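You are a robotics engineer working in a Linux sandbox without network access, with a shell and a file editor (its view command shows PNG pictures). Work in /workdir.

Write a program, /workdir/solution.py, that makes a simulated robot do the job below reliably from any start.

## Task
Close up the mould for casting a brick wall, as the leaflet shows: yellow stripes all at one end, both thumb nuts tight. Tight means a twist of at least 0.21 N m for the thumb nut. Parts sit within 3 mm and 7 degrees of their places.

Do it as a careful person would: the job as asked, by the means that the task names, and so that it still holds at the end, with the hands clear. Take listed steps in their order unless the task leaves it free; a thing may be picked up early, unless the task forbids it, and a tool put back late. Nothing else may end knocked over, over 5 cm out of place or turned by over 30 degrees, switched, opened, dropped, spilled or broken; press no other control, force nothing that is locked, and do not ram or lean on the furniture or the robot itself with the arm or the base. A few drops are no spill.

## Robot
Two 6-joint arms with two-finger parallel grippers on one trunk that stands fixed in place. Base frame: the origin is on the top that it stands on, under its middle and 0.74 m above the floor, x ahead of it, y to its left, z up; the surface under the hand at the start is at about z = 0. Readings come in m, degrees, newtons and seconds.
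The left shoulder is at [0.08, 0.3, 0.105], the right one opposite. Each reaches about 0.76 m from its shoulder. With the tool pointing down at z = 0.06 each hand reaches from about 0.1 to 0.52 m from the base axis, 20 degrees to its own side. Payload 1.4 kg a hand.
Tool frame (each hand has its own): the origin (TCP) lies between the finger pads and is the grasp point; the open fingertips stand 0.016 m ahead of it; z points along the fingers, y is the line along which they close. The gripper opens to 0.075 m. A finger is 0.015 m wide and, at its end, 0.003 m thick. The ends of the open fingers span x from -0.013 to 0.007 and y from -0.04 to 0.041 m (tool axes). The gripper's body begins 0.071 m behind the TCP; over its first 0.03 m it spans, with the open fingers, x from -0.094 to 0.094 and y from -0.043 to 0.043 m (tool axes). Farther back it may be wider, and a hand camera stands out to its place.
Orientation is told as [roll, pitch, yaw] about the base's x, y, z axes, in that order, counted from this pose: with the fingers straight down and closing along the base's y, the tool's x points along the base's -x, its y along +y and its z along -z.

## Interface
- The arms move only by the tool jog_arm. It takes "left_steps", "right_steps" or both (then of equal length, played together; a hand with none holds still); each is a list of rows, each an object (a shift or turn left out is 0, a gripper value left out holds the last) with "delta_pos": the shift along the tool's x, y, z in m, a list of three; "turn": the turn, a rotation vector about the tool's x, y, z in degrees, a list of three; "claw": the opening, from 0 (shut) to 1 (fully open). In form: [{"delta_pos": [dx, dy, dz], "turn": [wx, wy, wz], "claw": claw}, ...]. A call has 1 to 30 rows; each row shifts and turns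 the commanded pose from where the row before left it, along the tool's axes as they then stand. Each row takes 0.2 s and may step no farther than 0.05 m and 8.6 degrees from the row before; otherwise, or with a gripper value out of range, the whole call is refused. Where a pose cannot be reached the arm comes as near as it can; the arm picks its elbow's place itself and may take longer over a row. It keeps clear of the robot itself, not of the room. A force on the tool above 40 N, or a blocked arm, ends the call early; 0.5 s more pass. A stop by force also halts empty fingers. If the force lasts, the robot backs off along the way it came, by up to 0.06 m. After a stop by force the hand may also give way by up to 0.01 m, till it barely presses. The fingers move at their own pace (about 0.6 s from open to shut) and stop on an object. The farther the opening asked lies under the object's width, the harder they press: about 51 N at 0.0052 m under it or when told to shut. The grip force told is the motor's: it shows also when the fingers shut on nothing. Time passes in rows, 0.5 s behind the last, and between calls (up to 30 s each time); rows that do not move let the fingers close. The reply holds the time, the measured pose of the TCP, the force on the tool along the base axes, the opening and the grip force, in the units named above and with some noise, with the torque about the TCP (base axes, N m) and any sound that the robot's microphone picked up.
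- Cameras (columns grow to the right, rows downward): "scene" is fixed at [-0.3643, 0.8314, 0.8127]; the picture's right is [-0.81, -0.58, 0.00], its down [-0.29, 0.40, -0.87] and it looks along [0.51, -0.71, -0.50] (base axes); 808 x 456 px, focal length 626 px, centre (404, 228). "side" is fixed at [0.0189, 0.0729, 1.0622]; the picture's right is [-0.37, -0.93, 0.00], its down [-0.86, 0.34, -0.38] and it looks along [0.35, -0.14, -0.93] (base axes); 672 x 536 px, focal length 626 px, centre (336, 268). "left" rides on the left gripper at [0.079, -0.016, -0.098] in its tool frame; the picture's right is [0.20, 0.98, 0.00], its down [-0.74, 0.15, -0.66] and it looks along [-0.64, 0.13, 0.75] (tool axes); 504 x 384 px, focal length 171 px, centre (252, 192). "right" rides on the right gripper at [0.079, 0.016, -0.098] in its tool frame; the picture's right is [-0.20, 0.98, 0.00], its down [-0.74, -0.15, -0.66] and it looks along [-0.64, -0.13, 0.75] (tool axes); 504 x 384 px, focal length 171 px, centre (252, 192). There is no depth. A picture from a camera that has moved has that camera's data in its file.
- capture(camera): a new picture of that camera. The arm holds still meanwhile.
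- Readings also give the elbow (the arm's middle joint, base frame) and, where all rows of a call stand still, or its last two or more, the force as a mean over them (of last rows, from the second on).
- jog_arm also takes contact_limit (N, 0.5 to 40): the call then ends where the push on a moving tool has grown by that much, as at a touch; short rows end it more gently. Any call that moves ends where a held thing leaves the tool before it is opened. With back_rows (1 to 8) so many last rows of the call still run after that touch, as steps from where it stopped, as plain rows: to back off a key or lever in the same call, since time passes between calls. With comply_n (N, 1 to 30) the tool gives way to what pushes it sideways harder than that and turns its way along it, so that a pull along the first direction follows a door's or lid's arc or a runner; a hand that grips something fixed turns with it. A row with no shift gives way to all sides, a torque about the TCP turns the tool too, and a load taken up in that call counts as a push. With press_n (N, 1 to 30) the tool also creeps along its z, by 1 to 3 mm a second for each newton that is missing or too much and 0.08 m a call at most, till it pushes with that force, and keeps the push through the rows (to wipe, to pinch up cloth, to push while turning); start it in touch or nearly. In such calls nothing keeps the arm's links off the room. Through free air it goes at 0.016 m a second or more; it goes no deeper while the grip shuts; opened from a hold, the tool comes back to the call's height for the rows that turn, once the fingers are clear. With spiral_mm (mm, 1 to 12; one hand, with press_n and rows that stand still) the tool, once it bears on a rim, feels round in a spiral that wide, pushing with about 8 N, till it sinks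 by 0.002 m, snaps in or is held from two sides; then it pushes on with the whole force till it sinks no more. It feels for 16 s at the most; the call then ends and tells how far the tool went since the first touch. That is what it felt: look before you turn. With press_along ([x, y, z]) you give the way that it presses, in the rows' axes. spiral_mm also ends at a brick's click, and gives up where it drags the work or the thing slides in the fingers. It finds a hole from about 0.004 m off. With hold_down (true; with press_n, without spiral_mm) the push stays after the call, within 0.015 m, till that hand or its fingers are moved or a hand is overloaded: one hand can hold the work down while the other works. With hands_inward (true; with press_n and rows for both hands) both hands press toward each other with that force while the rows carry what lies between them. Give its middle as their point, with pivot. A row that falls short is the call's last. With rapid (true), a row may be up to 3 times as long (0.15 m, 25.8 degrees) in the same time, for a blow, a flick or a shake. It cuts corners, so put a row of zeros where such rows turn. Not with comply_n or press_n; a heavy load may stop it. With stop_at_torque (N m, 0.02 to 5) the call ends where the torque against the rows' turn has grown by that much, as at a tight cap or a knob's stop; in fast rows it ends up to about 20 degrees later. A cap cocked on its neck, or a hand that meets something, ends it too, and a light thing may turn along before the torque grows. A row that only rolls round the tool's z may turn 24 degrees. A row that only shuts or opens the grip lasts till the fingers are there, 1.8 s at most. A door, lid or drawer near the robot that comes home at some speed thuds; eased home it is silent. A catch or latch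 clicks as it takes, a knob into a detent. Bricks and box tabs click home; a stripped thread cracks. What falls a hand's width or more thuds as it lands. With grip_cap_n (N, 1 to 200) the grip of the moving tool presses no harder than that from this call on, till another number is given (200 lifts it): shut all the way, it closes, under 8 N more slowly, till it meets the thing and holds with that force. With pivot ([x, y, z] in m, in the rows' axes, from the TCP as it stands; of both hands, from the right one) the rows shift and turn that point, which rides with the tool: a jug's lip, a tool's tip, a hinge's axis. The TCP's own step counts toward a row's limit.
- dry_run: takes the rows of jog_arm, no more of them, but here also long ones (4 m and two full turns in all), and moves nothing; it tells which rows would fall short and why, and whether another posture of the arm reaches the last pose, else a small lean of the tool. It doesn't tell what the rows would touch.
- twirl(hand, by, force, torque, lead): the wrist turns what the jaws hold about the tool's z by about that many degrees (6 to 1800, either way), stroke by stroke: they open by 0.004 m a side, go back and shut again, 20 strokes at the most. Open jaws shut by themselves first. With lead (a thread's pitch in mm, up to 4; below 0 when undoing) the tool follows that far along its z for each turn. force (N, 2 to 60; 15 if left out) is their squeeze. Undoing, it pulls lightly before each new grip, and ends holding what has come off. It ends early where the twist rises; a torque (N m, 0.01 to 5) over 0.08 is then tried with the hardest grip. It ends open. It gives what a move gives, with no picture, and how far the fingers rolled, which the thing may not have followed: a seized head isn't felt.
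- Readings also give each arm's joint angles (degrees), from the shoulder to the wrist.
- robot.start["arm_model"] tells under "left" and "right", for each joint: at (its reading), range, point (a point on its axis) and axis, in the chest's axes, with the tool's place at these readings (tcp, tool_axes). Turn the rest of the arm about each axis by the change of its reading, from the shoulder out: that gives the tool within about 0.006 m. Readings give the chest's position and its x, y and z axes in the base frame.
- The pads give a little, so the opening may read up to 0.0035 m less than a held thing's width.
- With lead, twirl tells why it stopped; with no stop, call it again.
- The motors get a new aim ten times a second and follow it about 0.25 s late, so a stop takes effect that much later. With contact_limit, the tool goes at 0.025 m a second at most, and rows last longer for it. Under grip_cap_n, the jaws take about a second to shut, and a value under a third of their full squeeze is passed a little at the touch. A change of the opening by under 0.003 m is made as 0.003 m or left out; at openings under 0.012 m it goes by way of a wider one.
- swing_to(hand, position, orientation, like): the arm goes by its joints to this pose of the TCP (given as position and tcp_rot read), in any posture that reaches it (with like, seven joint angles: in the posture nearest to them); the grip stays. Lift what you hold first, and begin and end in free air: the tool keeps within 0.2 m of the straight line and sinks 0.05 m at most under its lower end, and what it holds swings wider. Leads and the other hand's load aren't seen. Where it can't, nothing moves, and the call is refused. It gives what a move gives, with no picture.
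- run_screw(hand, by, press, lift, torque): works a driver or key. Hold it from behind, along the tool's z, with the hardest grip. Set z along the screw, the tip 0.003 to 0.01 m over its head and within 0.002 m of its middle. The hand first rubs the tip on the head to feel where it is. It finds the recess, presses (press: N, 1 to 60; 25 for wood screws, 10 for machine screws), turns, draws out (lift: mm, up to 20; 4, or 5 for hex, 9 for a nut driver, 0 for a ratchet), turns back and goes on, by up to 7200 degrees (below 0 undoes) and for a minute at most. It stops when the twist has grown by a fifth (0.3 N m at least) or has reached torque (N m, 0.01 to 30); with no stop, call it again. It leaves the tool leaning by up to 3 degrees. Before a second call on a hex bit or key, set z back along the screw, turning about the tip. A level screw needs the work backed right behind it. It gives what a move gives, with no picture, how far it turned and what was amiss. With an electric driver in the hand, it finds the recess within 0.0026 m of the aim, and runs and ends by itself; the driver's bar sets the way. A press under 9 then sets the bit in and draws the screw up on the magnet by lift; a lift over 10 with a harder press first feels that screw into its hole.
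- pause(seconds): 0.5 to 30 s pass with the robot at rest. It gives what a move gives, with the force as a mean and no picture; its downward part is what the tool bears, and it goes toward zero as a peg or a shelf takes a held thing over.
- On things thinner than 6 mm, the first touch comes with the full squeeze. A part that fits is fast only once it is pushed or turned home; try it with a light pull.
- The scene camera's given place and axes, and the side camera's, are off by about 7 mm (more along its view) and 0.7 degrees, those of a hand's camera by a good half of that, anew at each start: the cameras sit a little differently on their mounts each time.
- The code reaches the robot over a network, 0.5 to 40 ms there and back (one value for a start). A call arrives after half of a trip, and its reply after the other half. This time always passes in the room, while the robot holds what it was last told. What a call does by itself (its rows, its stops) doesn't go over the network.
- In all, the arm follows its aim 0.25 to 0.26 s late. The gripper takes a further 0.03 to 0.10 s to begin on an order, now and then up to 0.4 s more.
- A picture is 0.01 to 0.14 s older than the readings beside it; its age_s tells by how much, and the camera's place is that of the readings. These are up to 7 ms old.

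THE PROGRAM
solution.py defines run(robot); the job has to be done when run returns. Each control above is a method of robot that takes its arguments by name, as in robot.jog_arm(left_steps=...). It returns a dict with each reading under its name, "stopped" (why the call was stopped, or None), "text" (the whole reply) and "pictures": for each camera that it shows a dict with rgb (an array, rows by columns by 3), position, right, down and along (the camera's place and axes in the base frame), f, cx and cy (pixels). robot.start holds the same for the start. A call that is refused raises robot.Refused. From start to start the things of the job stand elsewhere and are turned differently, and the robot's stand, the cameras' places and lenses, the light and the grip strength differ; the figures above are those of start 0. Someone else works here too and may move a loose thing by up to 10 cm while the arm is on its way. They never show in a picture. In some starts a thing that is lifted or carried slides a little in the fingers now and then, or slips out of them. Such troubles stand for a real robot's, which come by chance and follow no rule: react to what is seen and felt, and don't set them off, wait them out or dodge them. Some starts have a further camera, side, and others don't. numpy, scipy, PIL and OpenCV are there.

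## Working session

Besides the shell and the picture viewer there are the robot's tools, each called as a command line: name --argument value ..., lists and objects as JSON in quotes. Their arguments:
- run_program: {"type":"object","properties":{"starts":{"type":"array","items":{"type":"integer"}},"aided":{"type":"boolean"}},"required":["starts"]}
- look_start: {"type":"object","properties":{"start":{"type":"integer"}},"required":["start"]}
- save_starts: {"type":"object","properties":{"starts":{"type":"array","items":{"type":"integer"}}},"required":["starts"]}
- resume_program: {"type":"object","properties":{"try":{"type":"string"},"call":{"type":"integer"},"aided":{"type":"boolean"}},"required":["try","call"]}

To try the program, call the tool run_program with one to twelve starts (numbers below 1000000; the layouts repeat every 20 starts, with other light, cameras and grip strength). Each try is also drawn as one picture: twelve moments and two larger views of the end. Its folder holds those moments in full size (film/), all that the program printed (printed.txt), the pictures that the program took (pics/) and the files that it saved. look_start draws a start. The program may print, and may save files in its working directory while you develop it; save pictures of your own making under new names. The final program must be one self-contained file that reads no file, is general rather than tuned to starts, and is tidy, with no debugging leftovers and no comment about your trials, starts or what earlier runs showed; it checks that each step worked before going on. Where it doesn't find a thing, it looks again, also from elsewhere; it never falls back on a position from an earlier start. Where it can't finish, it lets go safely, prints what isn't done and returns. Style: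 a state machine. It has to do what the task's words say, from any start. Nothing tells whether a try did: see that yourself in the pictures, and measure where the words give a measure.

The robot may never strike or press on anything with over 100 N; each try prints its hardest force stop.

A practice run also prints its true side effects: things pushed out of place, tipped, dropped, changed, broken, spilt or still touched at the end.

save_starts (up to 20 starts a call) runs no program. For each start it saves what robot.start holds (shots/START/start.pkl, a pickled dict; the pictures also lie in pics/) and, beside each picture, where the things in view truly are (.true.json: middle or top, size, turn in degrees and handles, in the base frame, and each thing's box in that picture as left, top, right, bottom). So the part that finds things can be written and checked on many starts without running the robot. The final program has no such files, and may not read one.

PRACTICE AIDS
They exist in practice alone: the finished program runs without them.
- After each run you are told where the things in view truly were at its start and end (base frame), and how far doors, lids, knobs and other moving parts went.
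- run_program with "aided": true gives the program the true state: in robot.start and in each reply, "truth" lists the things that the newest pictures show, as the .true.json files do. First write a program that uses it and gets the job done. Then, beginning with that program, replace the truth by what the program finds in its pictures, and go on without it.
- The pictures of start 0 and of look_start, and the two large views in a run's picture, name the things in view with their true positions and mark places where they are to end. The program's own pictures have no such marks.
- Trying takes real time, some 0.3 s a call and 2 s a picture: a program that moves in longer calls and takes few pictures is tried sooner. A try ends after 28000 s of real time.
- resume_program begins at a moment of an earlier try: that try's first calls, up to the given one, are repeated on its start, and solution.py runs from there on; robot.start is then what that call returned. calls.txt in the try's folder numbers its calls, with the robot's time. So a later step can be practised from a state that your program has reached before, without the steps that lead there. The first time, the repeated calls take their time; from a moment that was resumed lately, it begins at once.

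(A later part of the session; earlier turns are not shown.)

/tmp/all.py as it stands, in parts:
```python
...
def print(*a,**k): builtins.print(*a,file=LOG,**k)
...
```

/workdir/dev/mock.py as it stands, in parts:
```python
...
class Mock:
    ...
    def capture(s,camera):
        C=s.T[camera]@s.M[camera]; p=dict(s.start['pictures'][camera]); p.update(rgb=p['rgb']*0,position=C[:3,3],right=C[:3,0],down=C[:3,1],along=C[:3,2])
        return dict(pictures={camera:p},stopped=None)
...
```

run_program --starts '[269,262,264,268,270,273,275,277]'

```text
start 269: the program ran to its end; ended at 1056 s after 660 calls; force stops 0; side effects: none; picture: runs/042_start269/film.png
truly, at the start (base frame, m): mould clamp base middle [0.24, -0.11, 0.04], turned -159.0 degrees; lower mould half middle [0.173, 0.079, 0.009], turned -13.0 degrees; window core middle [0.452, -0.032, 0.013], turned -114.0 degrees; door core middle [0.349, 0.064, 0.013], turned 42.0 degrees; window core middle [0.299, 0.018, 0.013], turned -160.0 degrees; round vent core middle [0.331, -0.25, 0.013], turned -125.0 degrees; upper mould half middle [0.425, 0.084, 0.008], turned -96.0 degrees; plywood clamp plate middle [0.431, -0.175, 0.015], turned -90.0 degrees; pressure collar middle [0.205, -0.254, 0.005], turned -126.0 degrees; pressure collar middle [0.479, -0.318, 0.005], turned 72.0 degrees; pouring cup middle [0.462, -0.452, 0.011], turned 105.0 degrees; air riser middle [0.168, -0.306, 0.019], turned -134.0 degrees; air riser middle [0.368, -0.468, 0.019], turned 70.0 degrees; thumb nut middle [0.504, -0.415, 0.008], turned 124.0 degrees; thumb nut middle [0.363, -0.4, 0.008], turned 103.0 degrees; slate roof middle [0.431, 0.285, 0.026], turned -90.0 degrees
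truly, at the end (base frame, m): mould clamp base middle [0.239, -0.11, 0.04], turned -160.0 degrees; lower mould half middle [0.24, -0.11, 0.018], turned -160.0 degrees; window core middle [0.222, -0.121, 0.026], turned -160.0 degrees; door core middle [0.246, -0.105, 0.026], turned 20.0 degrees; window core middle [0.275, -0.102, 0.026], turned -70.0 degrees; round vent core middle [0.201, -0.131, 0.026], turned -35.0 degrees; upper mould half middle [0.24, -0.111, 0.035], turned -160.0 degrees; plywood clamp plate middle [0.239, -0.11, 0.048], turned -160.0 degrees; pressure collar middle [0.329, -0.077, 0.058], turned -95.0 degrees; pressure collar middle [0.149, -0.144, 0.058], turned -167.0 degrees; pouring cup middle [0.293, -0.089, 0.061], turned 159.0 degrees; air riser middle [0.178, -0.117, 0.062], turned -116.0 degrees; air riser middle [0.188, -0.144, 0.062], turned 3.0 degrees; thumb nut middle [0.149, -0.143, 0.07], turned 71.0 degrees; thumb nut middle [0.33, -0.077, 0.07], turned 154.0 degrees; grooved timber post middle [0.261, 0.323, 0.041], turned -90.0 degrees
Trouble: the upper mould half is not where it was.
Trouble: the clamp plate may not sit in its place.
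The mould is closed up and both thumb nuts are tight.

start 262: the program ran to its end; ended at 979 s after 584 calls; force stops 0; side effects: none; picture: runs/042_start262/film.png
truly, at the start (base frame, m): mould clamp base middle [0.231, -0.497, 0.04], turned 180.0 degrees; lower mould half middle [0.302, -0.369, 0.009], turned -179.0 degrees; window core middle [0.312, -0.312, 0.013], turned 130.0 degrees; door core middle [0.264, -0.291, 0.013], turned 134.0 degrees; window core middle [0.344, -0.111, 0.013], turned -40.0 degrees; round vent core middle [0.426, -0.258, 0.013], turned 43.0 degrees; upper mould half middle [0.438, -0.155, 0.008], turned -77.0 degrees; plywood clamp plate middle [0.43, -0.425, 0.015], turned -90.0 degrees; pressure collar middle [0.501, -0.388, 0.005], turned 127.0 degrees; pressure collar middle [0.51, -0.586, 0.005], turned -90.0 degrees; pouring cup middle [0.453, -0.682, 0.018], turned -33.0 degrees; air riser middle [0.065, -0.556, 0.019], turned -179.0 degrees; thumb nut middle [0.287, -0.673, 0.008], turned -55.0 degrees; thumb nut middle [0.377, -0.703, 0.008], turned 78.0 degrees; brick chimney middle [0.475, 0.272, 0.021], turned -90.0 degrees; goods shed base middle [0.346, 0.25, 0.01], turned -90.0 degrees
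truly, at the end (base frame, m): mould clamp base middle [0.231, -0.497, 0.04], turned 179.0 degrees; lower mould half middle [0.231, -0.498, 0.018], turned 179.0 degrees; window core middle [0.267, -0.502, 0.026], turned -1.0 degrees; door core middle [0.239, -0.495, 0.026], turned 179.0 degrees; window core middle [0.211, -0.501, 0.026], turned -1.0 degrees; round vent core middle [0.188, -0.503, 0.026], turned -20.0 degrees; upper mould half middle [0.231, -0.498, 0.035], turned 179.0 degrees; plywood clamp plate middle [0.231, -0.497, 0.048], turned 180.0 degrees; pressure collar middle [0.326, -0.498, 0.058], turned 170.0 degrees; pressure collar middle [0.135, -0.496, 0.058], turned -158.0 degrees; pouring cup middle [0.289, -0.497, 0.061], turned -29.0 degrees; air riser middle [0.172, -0.51, 0.062], turned -163.0 degrees; air riser middle [0.172, -0.483, 0.062], turned -63.0 degrees; thumb nut middle [0.327, -0.498, 0.07], turned -127.0 degrees; thumb nut middle [0.135, -0.496, 0.07], turned -65.0 degrees; window panel middle [0.353, 0.427, 0.035], turned -90.0 degrees
The mould is closed up and both thumb nuts are tight.

start 264: the program ran to its end; ended at 732 s after 479 calls; force stops 0; side effects: none; picture: runs/042_start264/film.png
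truly, at the start (base frame, m): mould clamp base middle [0.288, -0.106, 0.04], turned -96.0 degrees; lower mould half middle [0.236, 0.154, 0.009], turned 17.0 degrees; window core middle [0.202, 0.016, 0.013], turned 39.0 degrees; door core middle [0.374, 0.002, 0.013], turned 90.0 degrees; window core middle [0.17, -0.11, 0.013], turned 25.0 degrees; round vent core middle [0.182, 0.07, 0.013], turned -138.0 degrees; upper mould half middle [0.436, 0.184, 0.008], turned -168.0 degrees; plywood clamp plate middle [0.43, -0.125, 0.015], turned -90.0 degrees; pressure collar middle [0.351, -0.395, 0.005], turned -32.0 degrees; pressure collar middle [0.175, -0.203, 0.005], turned -42.0 degrees; pouring cup middle [0.491, -0.298, 0.018], turned -37.0 degrees; air riser middle [0.241, -0.356, 0.019], turned 170.0 degrees; air riser middle [0.115, -0.198, 0.019], turned 168.0 degrees; thumb nut middle [0.305, -0.266, 0.008], turned 107.0 degrees; thumb nut middle [0.198, -0.313, 0.008], turned -49.0 degrees; slate roof middle [0.43, 0.335, 0.026], turned -90.0 degrees
truly, at the end (base frame, m): mould clamp base middle [0.288, -0.106, 0.04], turned -96.0 degrees; lower mould half middle [0.288, -0.106, 0.018], turned -96.0 degrees; window core middle [0.289, -0.127, 0.027], turned 85.0 degrees; door core middle [0.285, -0.098, 0.027], turned 84.0 degrees; window core middle [0.295, -0.071, 0.027], turned -5.0 degrees; round vent core middle [0.289, -0.149, 0.027], turned 170.0 degrees; upper mould half middle [0.288, -0.106, 0.035], turned -95.0 degrees; plywood clamp plate middle [0.343, -0.107, 0.013], turned -96.0 degrees; pressure collar middle [0.351, -0.395, 0.005], turned -32.0 degrees; pressure collar middle [0.175, -0.203, 0.005], turned -42.0 degrees; pouring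 cup middle [0.491, -0.298, 0.018], turned -37.0 degrees; air riser middle [0.241, -0.356, 0.019], turned 170.0 degrees; air riser middle [0.115, -0.198, 0.019], turned 168.0 degrees; thumb nut middle [0.305, -0.266, 0.008], turned 107.0 degrees; thumb nut middle [0.198, -0.313, 0.008], turned -49.0 degrees; grooved timber post middle [0.26, 0.325, 0.041], turned -90.0 degrees
Trouble: the clamp plate slipped out of the right hand.
Trouble: no hand can bring the clamp plate.
Trouble: no hand can bring the clamp plate.
Trouble: no hand can bring the clamp plate.
Trouble: no hand can bring the clamp plate.
Trouble: no hand can bring the clamp plate.
Trouble: no hand can bring the clamp plate.
Trouble: no hand can bring the clamp plate.
Not done: step 5, clamp plate not placed; step 6, collar not placed; step 6, collar not placed; step 7, thumb nut not placed; step 7, thumb nut not placed; step 8, air riser not placed; step 8, air riser not placed; step 8, pouring cup not placed; thumb nuts not tight.

start 268: the program ran to its end; ended at 1287 s after 698 calls; force stops 0; side effects: none; picture: runs/042_start268/film.png
truly, at the start (base frame, m): mould clamp base middle [0.232, -0.15, 0.04], turned 164.0 degrees; lower mould half middle [0.165, 0.154, 0.009], turned -22.0 degrees; window core middle [0.34, 0.084, 0.013], turned 137.0 degrees; door core middle [0.29, -0.01, 0.013], turned 75.0 degrees; window core middle [0.555, 0.13, 0.013], turned 101.0 degrees; round vent core middle [0.302, 0.152, 0.013], turned 47.0 degrees; upper mould half middle [0.441, 0.086, 0.008], turned 78.0 degrees; plywood clamp plate middle [0.43, -0.125, 0.015], turned -90.0 degrees; pressure collar middle [0.311, -0.346, 0.005], turned 168.0 degrees; pressure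 collar middle [0.48, -0.4, 0.005], turned 12.0 degrees; pouring cup middle [0.391, -0.283, 0.018], turned -177.0 degrees; air riser middle [0.502, -0.159, 0.019], turned -135.0 degrees; air riser middle [0.331, -0.416, 0.019], turned -32.0 degrees; thumb nut middle [0.459, -0.343, 0.008], turned 146.0 degrees; thumb nut middle [0.217, -0.351, 0.008], turned 172.0 degrees; slate roof middle [0.43, 0.335, 0.026], turned -90.0 degrees
truly, at the end (base frame, m): mould clamp base middle [0.232, -0.15, 0.04], turned 164.0 degrees; lower mould half middle [0.234, -0.15, 0.019], turned 164.0 degrees; window core middle [0.267, -0.164, 0.029], turned 164.0 degrees; door core middle [0.242, -0.15, 0.028], turned -16.0 degrees; window core middle [0.213, -0.149, 0.028], turned -16.0 degrees; round vent core middle [0.191, -0.144, 0.027], turned 63.0 degrees; upper mould half middle [0.233, -0.151, 0.036], turned 164.0 degrees; plywood clamp plate middle [0.232, -0.15, 0.059], turned 164.0 degrees; pressure collar middle [0.325, -0.176, 0.059], turned -43.0 degrees; pressure collar middle [0.14, -0.123, 0.078], turned 19.0 degrees; pouring cup middle [0.391, -0.283, 0.018], turned -177.0 degrees; air riser middle [0.502, -0.159, 0.019], turned -135.0 degrees; air riser middle [0.331, -0.416, 0.019], turned -32.0 degrees; thumb nut middle [0.219, -0.023, 0.008], turned -104.0 degrees; thumb nut middle [0.325, -0.177, 0.072], turned -13.0 degrees; grooved timber post middle [0.26, 0.325, 0.041], turned -90.0 degrees
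Trouble: the window core did not go in.
Trouble: the window core did not go in.
Trouble: the thumb nut is not on its stud.
Trouble: the mould is not where it was.
Trouble: the thumb nut did not go in.
Trouble: the thumb nut did not go in.
Trouble: the thumb nut did not go in.
Trouble: the thumb nut did not go in.
Trouble: the thumb nut did not go in.
Trouble: the thumb nut did not go in.
Trouble: the mould is not where it was.
Trouble: the mould was not found.
Trouble: the mould was not found.
Trouble: the mould is not where it was.
Trouble: the thumb nut did not go in.
Trouble: the thumb nut did not go in.
Not done: step 7, thumb nut not placed; step 8, air riser not placed; step 8, air riser not placed; step 8, pouring cup not placed; thumb nuts not tight.

start 270: the program ran to its end; ended at 933 s after 596 calls; force stops 0; side effects: none; picture: runs/042_start270/film.png
truly, at the start (base frame, m): mould clamp base middle [0.235, -0.131, 0.04], turned -32.0 degrees; lower mould half middle [0.265, 0.148, 0.009], turned -169.0 degrees; window core middle [0.486, -0.039, 0.013], turned -46.0 degrees; door core middle [0.163, -0.007, 0.013], turned -97.0 degrees; window core middle [0.222, 0.049, 0.013], turned -119.0 degrees; round vent core middle [0.334, 0.216, 0.013], turned 94.0 degrees; upper mould half middle [0.451, 0.159, 0.008], turned -87.0 degrees; plywood clamp plate middle [0.43, -0.125, 0.015], turned -90.0 degrees; pressure collar middle [0.481, -0.347, 0.005], turned -35.0 degrees; pressure collar middle [0.329, -0.297, 0.005], turned -33.0 degrees; pouring cup middle [0.253, -0.35, 0.018], turned -99.0 degrees; air riser middle [0.181, -0.402, 0.019], turned 41.0 degrees; air riser middle [0.223, -0.429, 0.019], turned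 56.0 degrees; thumb nut middle [0.265, -0.296, 0.008], turned -140.0 degrees; thumb nut middle [0.312, -0.36, 0.008], turned 86.0 degrees; slate roof middle [0.43, 0.335, 0.026], turned -90.0 degrees
truly, at the end (base frame, m): mould clamp base middle [0.236, -0.13, 0.04], turned -32.0 degrees; lower mould half middle [0.235, -0.13, 0.018], turned -32.0 degrees; window core middle [0.255, -0.138, 0.026], turned -121.0 degrees; door core middle [0.227, -0.129, 0.026], turned 148.0 degrees; window core middle [0.207, -0.109, 0.026], turned -122.0 degrees; round vent core middle [0.275, -0.148, 0.026], turned -147.0 degrees; upper mould half middle [0.235, -0.13, 0.035], turned -31.0 degrees; plywood clamp plate middle [0.236, -0.13, 0.048], turned -31.0 degrees; pressure collar middle [0.318, -0.181, 0.058], turned 6.0 degrees; pressure collar middle [0.154, -0.081, 0.058], turned 25.0 degrees; pouring cup middle [0.186, -0.1, 0.061], turned -81.0 degrees; air riser middle [0.28, -0.174, 0.062], turned -4.0 degrees; air riser middle [0.295, -0.15, 0.062], turned 153.0 degrees; thumb nut middle [0.154, -0.08, 0.07], turned -176.0 degrees; thumb nut middle [0.317, -0.181, 0.07], turned 52.0 degrees; grooved timber post middle [0.26, 0.325, 0.041], turned -90.0 degrees
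The mould is closed up and both thumb nuts are tight.

start 273: the program ran to its end; ended at 934 s after 581 calls; force stops 0; side effects: none; picture: runs/042_start273/film.png
truly, at the start (base frame, m): mould clamp base middle [0.227, -0.233, 0.04], turned -92.0 degrees; lower mould half middle [0.208, 0.039, 0.009], turned -39.0 degrees; window core middle [0.331, 0.103, 0.013], turned 179.0 degrees; door core middle [0.036, -0.105, 0.013], turned -108.0 degrees; window core middle [0.012, -0.176, 0.013], turned 165.0 degrees; round vent core middle [0.398, -0.234, 0.013], turned -95.0 degrees; upper mould half middle [0.364, -0.019, 0.008], turned -79.0 degrees; plywood clamp plate middle [0.33, -0.225, 0.015], turned -90.0 degrees; pressure collar middle [0.097, -0.43, 0.005], turned 143.0 degrees; pressure collar middle [0.372, -0.407, 0.005], turned -53.0 degrees; pouring cup middle [0.18, -0.399, 0.018], turned 39.0 degrees; air riser middle [0.266, -0.541, 0.019], turned -43.0 degrees; air riser middle [0.39, -0.281, 0.019], turned -138.0 degrees; thumb nut middle [0.255, -0.41, 0.008], turned 116.0 degrees; thumb nut middle [0.152, -0.494, 0.008], turned 133.0 degrees; water butt middle [0.375, 0.366, 0.015], turned -90.0 degrees
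truly, at the end (base frame, m): mould clamp base middle [0.227, -0.233, 0.04], turned -92.0 degrees; lower mould half middle [0.227, -0.233, 0.018], turned -92.0 degrees; window core middle [0.231, -0.253, 0.026], turned 178.0 degrees; door core middle [0.225, -0.225, 0.026], turned -92.0 degrees; window core middle [0.233, -0.197, 0.026], turned -2.0 degrees; round vent core middle [0.232, -0.276, 0.026], turned 180.0 degrees; upper mould half middle [0.227, -0.233, 0.035], turned -92.0 degrees; plywood clamp plate middle [0.227, -0.233, 0.048], turned -92.0 degrees; pressure collar middle [0.231, -0.137, 0.058], turned -53.0 degrees; pressure collar middle [0.223, -0.328, 0.058], turned -11.0 degrees; pouring cup middle [0.229, -0.175, 0.061], turned -163.0 degrees; air riser middle [0.211, -0.293, 0.062], turned 36.0 degrees; air riser middle [0.239, -0.294, 0.062], turned 175.0 degrees; thumb nut middle [0.224, -0.329, 0.07], turned 52.0 degrees; thumb nut middle [0.231, -0.137, 0.07], turned 112.0 degrees; grooved timber post middle [0.21, 0.273, 0.041], turned -90.0 degrees
The mould is closed up and both thumb nuts are tight.

start 275: the program ran to its end; ended at 936 s after 590 calls; force stops 0; side effects: none; picture: runs/042_start275/film.png
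truly, at the start (base frame, m): mould clamp base middle [0.164, -0.13, 0.04], turned -2.0 degrees; lower mould half middle [0.216, 0.019, 0.009], turned -167.0 degrees; window core middle [0.32, -0.15, 0.013], turned -10.0 degrees; door core middle [0.286, -0.217, 0.013], turned 8.0 degrees; window core middle [0.144, -0.334, 0.013], turned 96.0 degrees; round vent core middle [0.269, 0.116, 0.013], turned -128.0 degrees; upper mould half middle [0.384, -0.016, 0.008], turned -99.0 degrees; plywood clamp plate middle [0.38, -0.225, 0.015], turned -90.0 degrees; pressure collar middle [0.477, -0.447, 0.005], turned -12.0 degrees; pressure collar middle [0.303, -0.502, 0.005], turned 167.0 degrees; pouring cup middle [0.262, -0.296, 0.018], turned 81.0 degrees; air riser middle [0.216, -0.247, 0.019], turned 77.0 degrees; air riser middle [0.264, -0.255, 0.019], turned 89.0 degrees; thumb nut middle [0.301, -0.417, 0.008], turned -120.0 degrees; thumb nut middle [0.249, -0.42, 0.008], turned -5.0 degrees; slate roof middle [0.38, 0.235, 0.026], turned -90.0 degrees
truly, at the end (base frame, m): mould clamp base middle [0.163, -0.128, 0.04], turned -3.0 degrees; lower mould half middle [0.163, -0.129, 0.018], turned -3.0 degrees; window core middle [0.183, -0.126, 0.026], turned -3.0 degrees; door core middle [0.155, -0.131, 0.026], turned -3.0 degrees; window core middle [0.128, -0.122, 0.026], turned -93.0 degrees; round vent core middle [0.207, -0.125, 0.026], turned 21.0 degrees; upper mould half middle [0.164, -0.128, 0.035], turned -3.0 degrees; plywood clamp plate middle [0.164, -0.128, 0.048], turned -3.0 degrees; pressure collar middle [0.26, -0.133, 0.058], turned 120.0 degrees; pressure collar middle [0.067, -0.123, 0.058], turned -148.0 degrees; pouring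 cup middle [0.106, -0.125, 0.061], turned 110.0 degrees; air riser middle [0.223, -0.145, 0.062], turned 106.0 degrees; air riser middle [0.224, -0.117, 0.062], turned 95.0 degrees; thumb nut middle [0.259, -0.133, 0.07], turned -131.0 degrees; thumb nut middle [0.067, -0.123, 0.07], turned 35.0 degrees; grooved timber post middle [0.21, 0.273, 0.041], turned -90.0 degrees
The mould is closed up and both thumb nuts are tight.

start 277: the program ran to its end; ended at 953 s after 579 calls; force stops 0; side effects: none; picture: runs/042_start277/film.png
truly, at the start (base frame, m): mould clamp base middle [0.295, -0.12, 0.04], turned -90.0 degrees; lower mould half middle [0.158, 0.018, 0.009], turned -125.0 degrees; window core middle [0.249, 0.191, 0.013], turned 169.0 degrees; door core middle [0.498, 0.215, 0.013], turned 144.0 degrees; window core middle [0.496, -0.012, 0.013], turned 84.0 degrees; round vent core middle [0.384, 0.029, 0.013], turned -174.0 degrees; upper mould half middle [0.538, 0.148, 0.008], turned 6.0 degrees; plywood clamp plate middle [0.43, -0.125, 0.015], turned -90.0 degrees; pressure collar middle [0.224, -0.317, 0.005], turned 113.0 degrees; pressure collar middle [0.508, -0.163, 0.005], turned 73.0 degrees; pouring cup middle [0.373, -0.138, 0.018], turned 6.0 degrees; air riser middle [0.292, -0.423, 0.019], turned -178.0 degrees; air riser middle [0.38, -0.206, 0.019], turned 77.0 degrees; thumb nut middle [0.137, -0.211, 0.008], turned 135.0 degrees; thumb nut middle [0.218, -0.41, 0.008], turned 34.0 degrees; slate roof middle [0.43, 0.335, 0.026], turned -90.0 degrees
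truly, at the end (base frame, m): mould clamp base middle [0.296, -0.12, 0.04], turned -90.0 degrees; lower mould half middle [0.296, -0.12, 0.018], turned -90.0 degrees; window core middle [0.3, -0.14, 0.026], turned -180.0 degrees; door core middle [0.293, -0.112, 0.026], turned 90.0 degrees; window core middle [0.3, -0.084, 0.026], turned 90.0 degrees; round vent core middle [0.302, -0.163, 0.026], turned 140.0 degrees; upper mould half middle [0.296, -0.121, 0.035], turned -90.0 degrees; plywood clamp plate middle [0.296, -0.12, 0.048], turned -90.0 degrees; pressure collar middle [0.296, -0.024, 0.058], turned 166.0 degrees; pressure collar middle [0.296, -0.215, 0.058], turned 23.0 degrees; pouring cup middle [0.295, -0.061, 0.061], turned 67.0 degrees; air riser middle [0.282, -0.18, 0.062], turned -100.0 degrees; air riser middle [0.31, -0.18, 0.062], turned 87.0 degrees; thumb nut middle [0.296, -0.024, 0.07], turned -76.0 degrees; thumb nut middle [0.296, -0.216, 0.07], turned -61.0 degrees; grooved timber post middle [0.26, 0.325, 0.041], turned -90.0 degrees
The mould is closed up and both thumb nuts are tight.
```

View /workdir/runs/042_start264/film.png

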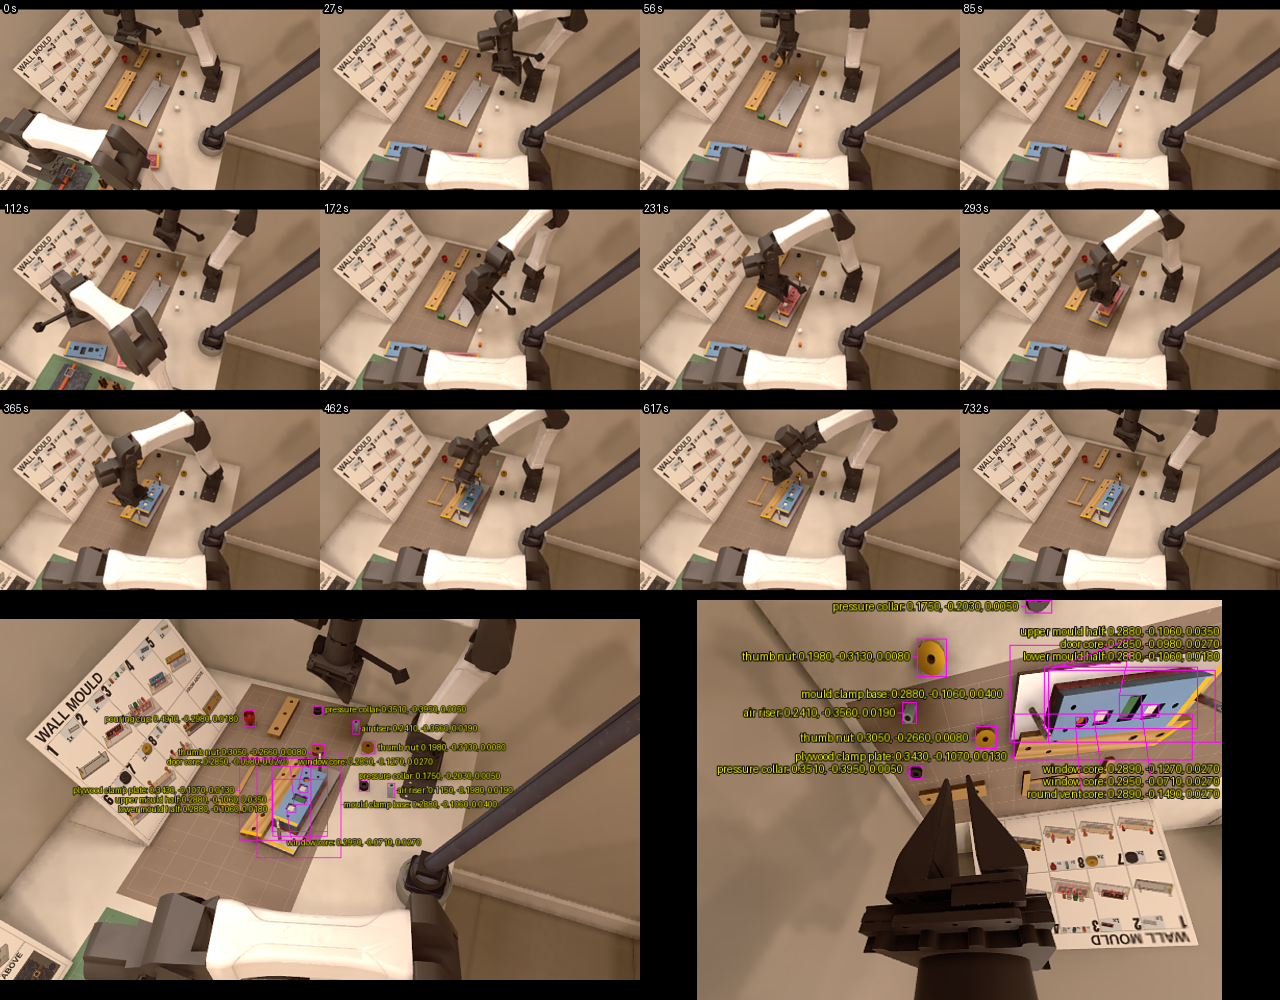

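View /workdir/runs/042_start268/film.png

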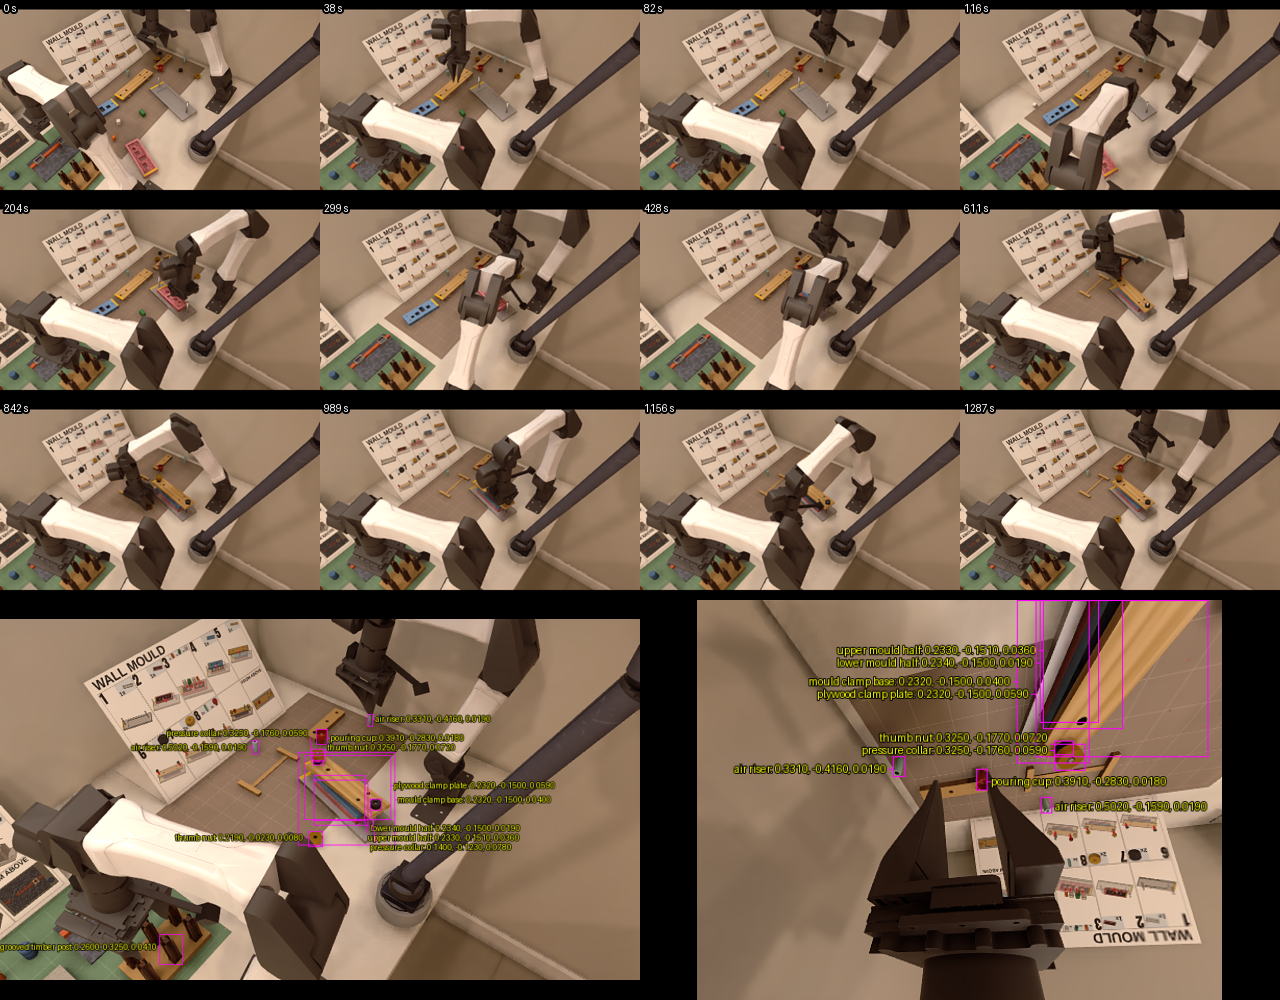

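```bash
cd /workdir && export OMP_NUM_THREADS=1; python3 dev/seq.py 042_start268 | sed 's/  */ /g; s/\. / /g; s/\.\]/]/g; s/\[ /[/g; s/_right//' | awk '$1>60 && $1<480' | cut -c1-150
```

```text
62 076_left 101s 3.6 [-49 13 83 56 96 -71] [295 -64 181]
65 080_left 103s 1.9 [-35 11 95 40 119 -55] [336 -29 172]
68 083_left 106s 2.9 [-72 25 72 61 115 -85] [99 -167 179]
71 086_left 108s 2.1 [-80 12 86 73 103 -100] [43 -78 170]
74 090_left 116s 7.1 [-76 -15 120 76 75 22] [158 161 128]
77 093_left 119s 3.6 [-24 22 80 60 93 107] [492 144 130]
80 097_left 123s 3.8 [-65 34 55 70 93 -19] [232 -126 149]
83 100_left 125s 2.3 [-76 20 77 77 91 -25] [122 -40 141]
86 104_left 159s 33.5 [-31 25 91 32 83 75] [512 101 83]
89 107_left 163s 3.9 [-28 27 81 28 75 -20] [538 79 121]
92 110_left 167s 4.1 [-7 38 63 63 102 -105] [553 159 111]
97 116 177s 4.1 1.5 4.3 [71 44 56 76 90 92] [173 164 75]
100 120 182s 2.7 2.1 [71 45 64 67 90 93] [173 166 32]
104 124 191s 2.1 1.4 5.9 [60 -15 131 61 90 -104] [208 -129 69]
106 127 194s 2.2 [60 -13 135 54 90 -104] [210 -127 44]
108 129 195s 1.2 [60 -14 136 54 90 -104] [211 -129 43]
113 134 201s 1.7 0.9 1.4 1.9 [60 -16 129 63 91 -104] [212 -127 81]
116 138 209s 3.7 4.2 [55 53 38 77 92 8] [334 97 79]
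119 141 213s 2.6 1.3 [55 52 49 68 92 8] [335 100 36]
122 145 218s 2.1 2.8 [39 -5 120 56 87 -35] [264 -157 75]
124 147 220s 1.9 [39 -4 123 51 87 -36] [267 -155 57]
126 149 221s 1.2 [39 -4 123 51 87 -36] [266 -156 56]
133 157 230s 1.7 2.3 1.1 1.0 1.1 1.9 [38 -7 118 58 87 -36] [265 -158 89]
136 160 235s 2.2 3.0 [64 55 34 72 90 0] [293 164 82]
140 164 240s 2.8 1.0 1.3 [64 53 46 60 89 -4] [294 170 41]
143 168 245s 2.1 2.9 [53 -20 132 52 83 -31] [189 -133 77]
145 170 247s 1.9 [52 -20 135 47 82 -31] [190 -133 60]
147 172 248s 1.1 [52 -20 136 47 82 -31] [190 -131 59]
153 179 258s 1.6 4.0 0.9 1.4 1.9 [52 -23 130 55 82 -32] [188 -138 90]
157 183_left 267s 4.1 1.3 3.4 [-23 37 70 46 74 -34] [538 125 69]
161 188_left 271s 2.7 1.4 [-22 41 72 40 73 -34] [549 126 29]
165 192_left 278s 2.1 5.1 [-78 34 72 56 65 -61] [197 -153 76]
168 195_left 280s 1.9 [-78 34 76 52 65 -61] [197 -154 57]
171 198_left 281s 1.1 [-78 34 76 52 65 -61] [196 -152 55]
177 205_left 303s 1.5 16.8 1.9 1.2 [-78 34 72 57 65 -61] [195 -153 78]
180 208_left 305s 2.1 [-78 35 76 52 65 -61] [197 -153 56]
186 215_left 330s 1.7 16.7 2.0 4.3 [-66 -24 137 46 115 44] [112 84 73]
196 226 348s 2.7 1.5 0.9 1.4 1.9 5.0 1.4 3.8 [77 20 91 64 90 104] [105 88 82]
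199 229 352s 2.6 1.3 [78 23 97 55 90 105] [102 94 39]
202 232 357s 2.1 2.7 [38 -8 124 61 90 54] [211 -137 72]
204 234 359s 1.9 [38 -7 127 56 91 54] [212 -139 55]
206 236 360s 1.1 [38 -7 127 56 91 54] [211 -138 54]
213 244 368s 1.6 1.4 0.9 1.0 1.3 2.0 [38 -8 121 64 91 53] [212 -138 87]
216 247 374s 2.1 3.6 [56 30 77 68 90 -20] [287 6 75]
219 250 378s 2.7 1.4 [56 32 85 60 91 -20] [284 6 33]
222 254 384s 2.1 3.6 [34 -3 119 61 90 49] [241 -141 73]
224 256 386s 2.0 [34 -2 122 56 90 50] [242 -139 54]
226 258 387s 1.1 [34 -1 122 56 90 50] [241 -139 53]
233 265 396s 1.7 2.2 1.1 1.0 1.3 1.9 [34 -3 116 63 91 49] [241 -140 86]
237 269_left 404s 3.1 1.6 3.0 [-14 32 82 64 106 -95] [446 115 63]
241 274_left 408s 2.6 2.1 [-15 34 88 55 106 -97] [446 106 22]
246 279_left 423s 2.1 6.5 6.2 [-81 32 76 63 78 113] [205 -146 84]
249 282_left 425s 1.9 [-81 33 79 60 78 113] [207 -146 67]
252 285_left 426s 1.1 [-81 33 79 59 77 113] [207 -146 66]
259 293_left 436s 1.5 4.1 0.9 1.3 2.0 [-82 32 74 65 77 112] [202 -146 92]
265 300 451s 6.0 3.9 1.4 3.6 [32 33 72 70 91 -59] [430 -116 75]
268 303 455s 2.7 1.3 [32 36 79 62 91 -59] [432 -113 32]
271 306 463s 2.2 5.8 [35 -5 111 71 91 50] [233 -140 117]
273 308 465s 1.8 [35 -6 114 68 91 51] [231 -140 104]
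275 310 466s 1.1 [35 -5 114 68 91 50] [232 -140 103]
287 323 485s 1.7 1.5 1.4 1.5 1.5 1.2 5.2 1.1 0.9 1.4 1.9 [35 -5 114 68 90 50] [232 -140 105]
290 326 490s 2.1 2.4 [-10 4 114 58 92 -1] [310 -349 61]
293 329 494s 2.6 1.4 [-9 8 121 48 92 -7] [312 -349 18]
296 332 499s 2.1 2.8 [26 11 95 70 91 2] [326 -170 111]
298 334 500s 1.6 [26 12 96 69 91 2] [325 -169 102]
310 347 531s 2.0 1.3 1.4 1.3 1.3 1.2 16.7 1.2 0.9 1.3 2.0 [27 12 94 70 91 2] [330 -167 111]
313 351 537s 2.2 3.6 [-10 43 59 74 92 -30] [480 -403 64]
316 354 541s 2.7 1.3 [-10 44 68 65 92 -37] [481 -403 20]
319 357 547s 2.0 4.2 [70 -8 114 70 90 -4] [134 -106 112]
321 359 549s 1.4 [70 -9 117 68 90 -4] [133 -108 105]
323 361 550s 1.3 [70 -9 117 68 90 -4] [135 -108 105]
334 373 580s 1.8 1.3 1.6 1.5 1.5 1.0 16.7 1.0 1.3 1.9 [70 -9 115 70 91 -4] [133 -110 114]
337 376 587s 2.0 5.2 [-26 -17 133 61 92 26] [214 -359 62]
340 379 591s 2.6 1.4 [-22 -12 140 49 92 12] [216 -357 18]
343 382 595s 2.0 2.6 [27 11 95 70 91 2] [325 -169 110]
345 384 597s 1.6 [26 11 97 68 91 1] [324 -171 101]
347 386 598s 1.1 [26 12 97 68 91 1] [326 -171 101]
354 394 616s 1.7 11.1 1.2 0.9 1.3 2.0 [26 11 91 74 91 2] [327 -170 129]
357 397 621s 2.0 2.4 [-5 36 70 70 91 -7] [458 -344 62]
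360 400 625s 2.7 1.4 [-6 38 77 61 92 0] [460 -345 18]
363 403 632s 2.1 4.8 [70 -8 114 70 90 -4] [133 -105 114]
365 405 633s 1.5 [70 -9 116 68 90 -4] [134 -108 105]
371 411 640s 1.7 1.4 0.9 1.3 2.0 [70 -9 110 74 90 -4] [134 -108 134]
374 415 645s 1.7 3.2 [35 -3 105 74 91 -114] [324 -167 138]
376 417 648s 2.1 [35 -2 114 65 91 -115] [327 -167 96]
383 424 660s 1.1 1.4 4.1 0.9 1.4 3.1 [35 -1 114 64 91 -114] [327 -167 94]
390 431 672s 1.1 1.3 4.2 1.0 1.3 3.1 [35 -2 114 64 91 -115] [327 -167 94]
397 439 684s 1.1 1.3 4.2 0.9 1.3 3.2 [35 -1 114 64 91 -114] [327 -169 92]
404 446 696s 1.1 1.4 4.1 0.9 1.4 3.1 [35 -2 115 64 91 -115] [327 -169 92]
411 453 708s 1.2 1.3 4.1 1.0 1.3 3.1 [35 -2 115 63 91 -114] [327 -168 91]
418 461 720s 1.2 1.3 4.3 0.9 1.3 3.2 [34 -2 115 63 91 -115] [328 -168 90]
425 468 731s 1.1 1.4 3.7 0.9 1.3 2.8 [35 -2 115 63 91 -114] [326 -168 89]
435 478 747s 1.1 1.4 3.3 0.9 1.3 2.2 1.9 1.5 2.4 [81 -23 120 78 91 -113] [133 -105 140]
438 481 752s 2.0 3.1 [75 1 101 79 71 -73] [115 -43 132]
440 484 756s 3.7 [58 -10 113 60 80 6] [168 -66 129]
442 486 759s 2.8 [56 -9 110 62 88 62] [179 -40 146]
444 488 761s 2.7 [81 -24 125 42 105 31] [124 -27 141]
447 491 773s 7.0 4.7 [28 -2 114 83 67 50] [170 -132 132]
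450 494 777s 2.5 1.4 [30 -2 124 73 66 54] [159 -128 93]
453 497 785s 2.1 5.6 [63 -22 123 68 69 -70] [135 -109 119]
456 500 790s 2.1 3.6 [54 8 99 80 100 -28] [242 -137 125]
458 502 794s 3.2 [71 11 91 83 105 -86] [237 -43 152]
460 505 800s 6.2 [35 -6 112 79 75 69] [182 -112 134]
462 507 806s 5.9 [52 -14 120 66 108 -64] [264 -183 128]
464 509 809s 3.1 [55 -1 99 81 98 14] [203 -118 153]
466 511 813s 3.9 [14 -24 132 64 63 73] [205 -147 125]
468 513 819s 6.0 [22 -45 130 74 101 -54] [204 -314 147]
470 515 822s 2.9 [20 -19 114 61 88 7] [283 -207 156]
472 517 826s 4.0 [52 4 114 42 105 42] [277 -44 72]
```

```bash
cd /workdir && cat > dev/stub.py <<'E'
def run(robot):
    print(robot.start["text"][-300:])
    for c in ("scene", "right", "left"):
        r = robot.capture(camera=c)
        for t in r.get("truth", []) or []:
            if any(k in str(t.get("name")) for k in ("mould", "core", "plate")):
                print(c, t["name"], t["centre"], t["yaw"], t.get("tilt"), t.get("foot_top_z"))
E
cp dev/stub.py solution.py; sed -n 60,175p src/b_shapes.py
```

```text
    """One kind of part.

    lines are holes and marks in upward faces, period is the turn after which
    it looks the same (0 if round), and grip is the fingertips' height on it.
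    """
    name: str
    colour: str
    count: int
    solids: list
    lines: list = field(default_factory=list)
    period: float = 2 * np.pi
    grip: float = 0.0
    stripe: float = 0.0
    rest: float = 0.0
    screens: list = None
    topples: bool = False
    upends: bool = False
    soft: bool = False
    two_ended: bool = False

    def __post_init__(self):
        self.screens = self.screens or self.solids
        self.corners = np.vstack([solid.corners for solid in self.solids])
        self.size = np.ptp(self.corners, axis=0)
        self.middle = UP * self.size[2] / 2
        self.radius = norm(self.corners - self.middle).max()
        self.large = bool(self.radius > 0.05)
        self.top_heavy = bool(np.ptp(self.corners[self.corners[:, 2] == 0, 1]) < 0.4 * self.size[2])
        edges = [edge for solid in self.solids for edge in solid.edges()]
        edges += [(a, b, UP, UP, False) for line in self.lines for a, b in zip(line, np.roll(line, -1, 0))]
        rows = []
        for a, b, one, other, outline_only in edges:
            stops = spaced(a, b, 3 * MM if self.large else 1.5 * MM)
            rows += [np.r_[point, unit(b - a), one, other, outline_only] for point in (stops[1:] + stops[:-1]) / 2]
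        self.edges = np.array(rows)


def core(name, colour, count, outline, period):
    body = Solid(outline(0, 0), outline(0, 22), rims=(True, False))
    return Kind(name, colour, count, [body, Solid(outline(0, 22), outline(4, 25))],
                period=period, grip=12 * MM, topples=True)


STUDS = (-96, 96)
WINDOWS, DOORWAY, VENT_HOLE = ((-36, 4), (20, 4)), (-8, -3), (43, 6)
GATE, AIR_HOLES = (-58, 0), ((60, -14), (60, 14))


def core_holes(z):
    return [oblong(17.2, 17.2, z, *WINDOWS[0]), oblong(17.2, 17.2, z, *WINDOWS[1]),
            oblong(17.2, 29.2, z, *DOORWAY), circle(14.2, z, *VENT_HOLE)]


BASE = Kind("base", "steel", 1, [block(236, 84, 0, 12)] + [drum(8, 8, 12, 80, x, rims=(False, False)) for x in STUDS],
            [oblong(8, 80, 12, -112)], stripe=-112 * MM)
LOWER = Kind("lower mould half", "pink", 1, [block(150, 56, 0, 18)], [oblong(132, 42, 18)] + core_holes(12),
             grip=5 * MM, stripe=-70 * MM, soft=True,
             screens=[block(150, 56, 0, 12)] + [block(150, 7, 12, 18, 0, y) for y in (-24.5, 24.5)]
             + [block(9, 56, 12, 18, x) for x in (-70.5, 70.5)])
UPPER = Kind("upper mould half", "blue", 1, [block(150, 56, 0, 16)],
             core_holes(16) + [circle(5.6, 16, *at) for at in (GATE, *AIR_HOLES)],
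             grip=4 * MM, stripe=-70.5 * MM, soft=True)
PLATE = Kind("clamp plate", "wood", 1, [block(224, 54, 0, 10)],
             [circle(9.2, 10, x) for x in STUDS] + [circle(10.4, 10, *GATE)]
             + [circle(8.6, 10, *at) for at in AIR_HOLES],
             grip=2 * MM, stripe=-108 * MM, rest=10 * MM)
WINDOW = core("window core", "white", 2, lambda less, z: oblong(16 - less, 16 - less, z), np.pi / 2)
DOOR = core("door core", "green", 1, lambda less, z: oblong(16 - less, 28 - less, z), np.pi)
VENT = core("vent core", "orange", 1, lambda less, z: circle(13 - less, z), 0)
COLLAR = Kind("collar", "black", 2, [drum(22, 22, 0, 10)], [circle(9.2, 10)], period=0, grip=2 * MM,
              topples=True, two_ended=True)
NUT = Kind("thumb nut", "brass", 2, [drum(29.5, 29.5, 4, 15), drum(16, 16, 0, 4, rims=(True, False))],
           [circle(8.2, 15)], period=0, grip=2.5 * MM, topples=True, upends=True)
RISER = Kind("air riser", "mint", 2, [drum(12, 12, 9.5, 38), drum(7.4, 7.4, 0, 9.5, rims=(True, False))],
             [circle(6.6, 38)], period=0, grip=21 * MM, topples=True, upends=True)
CUP = Kind("pouring cup", "red", 1,
           [drum(28, 28, 23, 36, rims=(False, True)), drum(14, 28, 9.5, 23, rims=(False, False)),
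            drum(9, 9, 0, 9.5, rims=(True, False))], [circle(25, 36)],
           period=0, grip=22 * MM, topples=True, upends=True)
RACK = Kind("rack", "wood", 1, [block(139, 32, 0, 14)], period=np.pi)
RESTS = Kind("plate rests", "wood", 1, [block(14, 76, 0, 10, x) for x in (-80, 80)] + [block(146, 8, 0, 4)])
LEAFLET = Kind("leaflet", "paper", 1, [Solid(oblong(2, 420, 0), oblong(2, 420, 262, 145))])
KINDS = (BASE, LOWER, UPPER, PLATE, WINDOW, DOOR, VENT, COLLAR, NUT, RISER, CUP)


@dataclass(eq=False)
class Thing:
    """A part and its pose; askew if it is not known to rest flat on something."""
    kind: Kind
    pose: np.ndarray
    askew: bool = field(default=False, kw_only=True)

    @property
    def middle(self):
        return self.pose[:3, :3] @ self.kind.middle + self.pose[:3, 3]

    @property
    def corners(self):
        return carry(self.pose, self.kind.corners)

    @property
    def foot(self):
        """The point under its middle at the height of its lowest corner."""
        return np.r_[self.middle[:2], self.corners[:, 2].min()]


@dataclass(eq=False)
class Hold(Thing):
    """A thing in the tool's frame: as last seen, as it was gripped, and how the fingers squash it."""
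    gripped: np.ndarray
    squash: np.ndarray
    width: float


# ---------------------------------------------------------------------------
# Shapes of the robot and of the room, for keeping clear of them.
```

resume_program --try "042_start268" --call 113 --aided true

```text
start 268: the program ran to its end; ended at 201 s after 3 calls; force stops 0; side effects: none; picture: runs/043_start268/film.png
truly, at the start (base frame, m): mould clamp base middle [0.232, -0.15, 0.04], turned 164.0 degrees; lower mould half middle [0.165, 0.154, 0.009], turned -22.0 degrees; window core middle [0.34, 0.084, 0.013], turned 137.0 degrees; door core middle [0.29, -0.01, 0.013], turned 75.0 degrees; window core middle [0.555, 0.13, 0.013], turned 101.0 degrees; round vent core middle [0.302, 0.152, 0.013], turned 47.0 degrees; upper mould half middle [0.441, 0.086, 0.008], turned 78.0 degrees; plywood clamp plate middle [0.43, -0.125, 0.015], turned -90.0 degrees; pressure collar middle [0.311, -0.346, 0.005], turned 168.0 degrees; pressure collar middle [0.48, -0.4, 0.005], turned 12.0 degrees; pouring cup middle [0.391, -0.283, 0.018], turned -177.0 degrees; air riser middle [0.502, -0.159, 0.019], turned -135.0 degrees; air riser middle [0.331, -0.416, 0.019], turned -32.0 degrees; thumb nut middle [0.459, -0.343, 0.008], turned 146.0 degrees; thumb nut middle [0.217, -0.351, 0.008], turned 172.0 degrees; slate roof middle [0.43, 0.335, 0.026], turned -90.0 degrees
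truly, at the end (base frame, m): mould clamp base middle [0.232, -0.15, 0.04], turned 164.0 degrees; lower mould half middle [0.234, -0.151, 0.02], turned 164.0 degrees; window core middle [0.34, 0.084, 0.013], turned 137.0 degrees; door core middle [0.29, -0.01, 0.013], turned 75.0 degrees; window core middle [0.555, 0.13, 0.013], turned 101.0 degrees; round vent core middle [0.302, 0.152, 0.013], turned 47.0 degrees; upper mould half middle [0.441, 0.086, 0.008], turned 78.0 degrees; plywood clamp plate middle [0.43, -0.125, 0.015], turned -90.0 degrees; pressure collar middle [0.311, -0.346, 0.005], turned 168.0 degrees; pressure collar middle [0.48, -0.4, 0.005], turned 12.0 degrees; pouring cup middle [0.391, -0.283, 0.018], turned -177.0 degrees; air riser middle [0.502, -0.159, 0.019], turned -135.0 degrees; air riser middle [0.331, -0.416, 0.019], turned -32.0 degrees; thumb nut middle [0.459, -0.343, 0.008], turned 146.0 degrees; thumb nut middle [0.217, -0.351, 0.008], turned 172.0 degrees; grooved timber post middle [0.26, 0.325, 0.041], turned -90.0 degrees
taken
scene mould clamp base [0.232, -0.15, 0.04] 164.0 0 [0.0, 0.08]
scene lower mould half [0.234, -0.151, 0.02] 164.0 1 [0.009, 0.03]
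scene window core [0.34, 0.084, 0.013] 137.0 0 [0.0, 0.025]
scene door core [0.29, -0.01, 0.013] 75.0 0 [0.0, 0.025]
scene window core [0.555, 0.13, 0.013] 101.0 0 [0.0, 0.025]
scene round vent core [0.302, 0.152, 0.013] 47.0 0 [0.0, 0.025]
scene upper mould half [0.441, 0.086, 0.008] 78.0 0 [0.0, 0.016]
scene plywood clamp plate [0.43, -0.125, 0.015] -90.0 0 [0.01, 0.02]
right mould clamp base [0.232, -0.15, 0.04] 164.0 0 [0.0, 0.08]
right lower mould half [0.234, -0.151, 0.02] 164.0 1 [0.009, 0.03]
right window core [0.34, 0.084, 0.013] 137.0 0 [0.0, 0.025]
right door core [0.29, -0.01, 0.013] 75.0 0 [0.0, 0.025]
right window core [0.555, 0.13, 0.013] 101.0 0 [0.0, 0.025]
right round vent core [0.302, 0.152, 0.013] 47.0 0 [0.0, 0.025]
right upper mould half [0.441, 0.086, 0.008] 78.0 0 [0.0, 0.016]
right plywood clamp plate [0.43, -0.125, 0.015] -90.0 0 [0.01, 0.02]
left mould clamp base [0.232, -0.15, 0.04] 164.0 0 [0.0, 0.08]
left lower mould half [0.234, -0.151, 0.02] 164.0 1 [0.009, 0.03]
left window core [0.34, 0.084, 0.013] 137.0 0 [0.0, 0.025]
left door core [0.29, -0.01, 0.013] 75.0 0 [0.0, 0.025]
left window core [0.555, 0.13, 0.013] 101.0 0 [0.0, 0.025]
left round vent core [0.302, 0.152, 0.013] 47.0 0 [0.0, 0.025]
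left upper mould half [0.441, 0.086, 0.008] 78.0 0 [0.0, 0.016]
left plywood clamp plate [0.43, -0.125, 0.015] -90.0 0 [0.01, 0.02]
```

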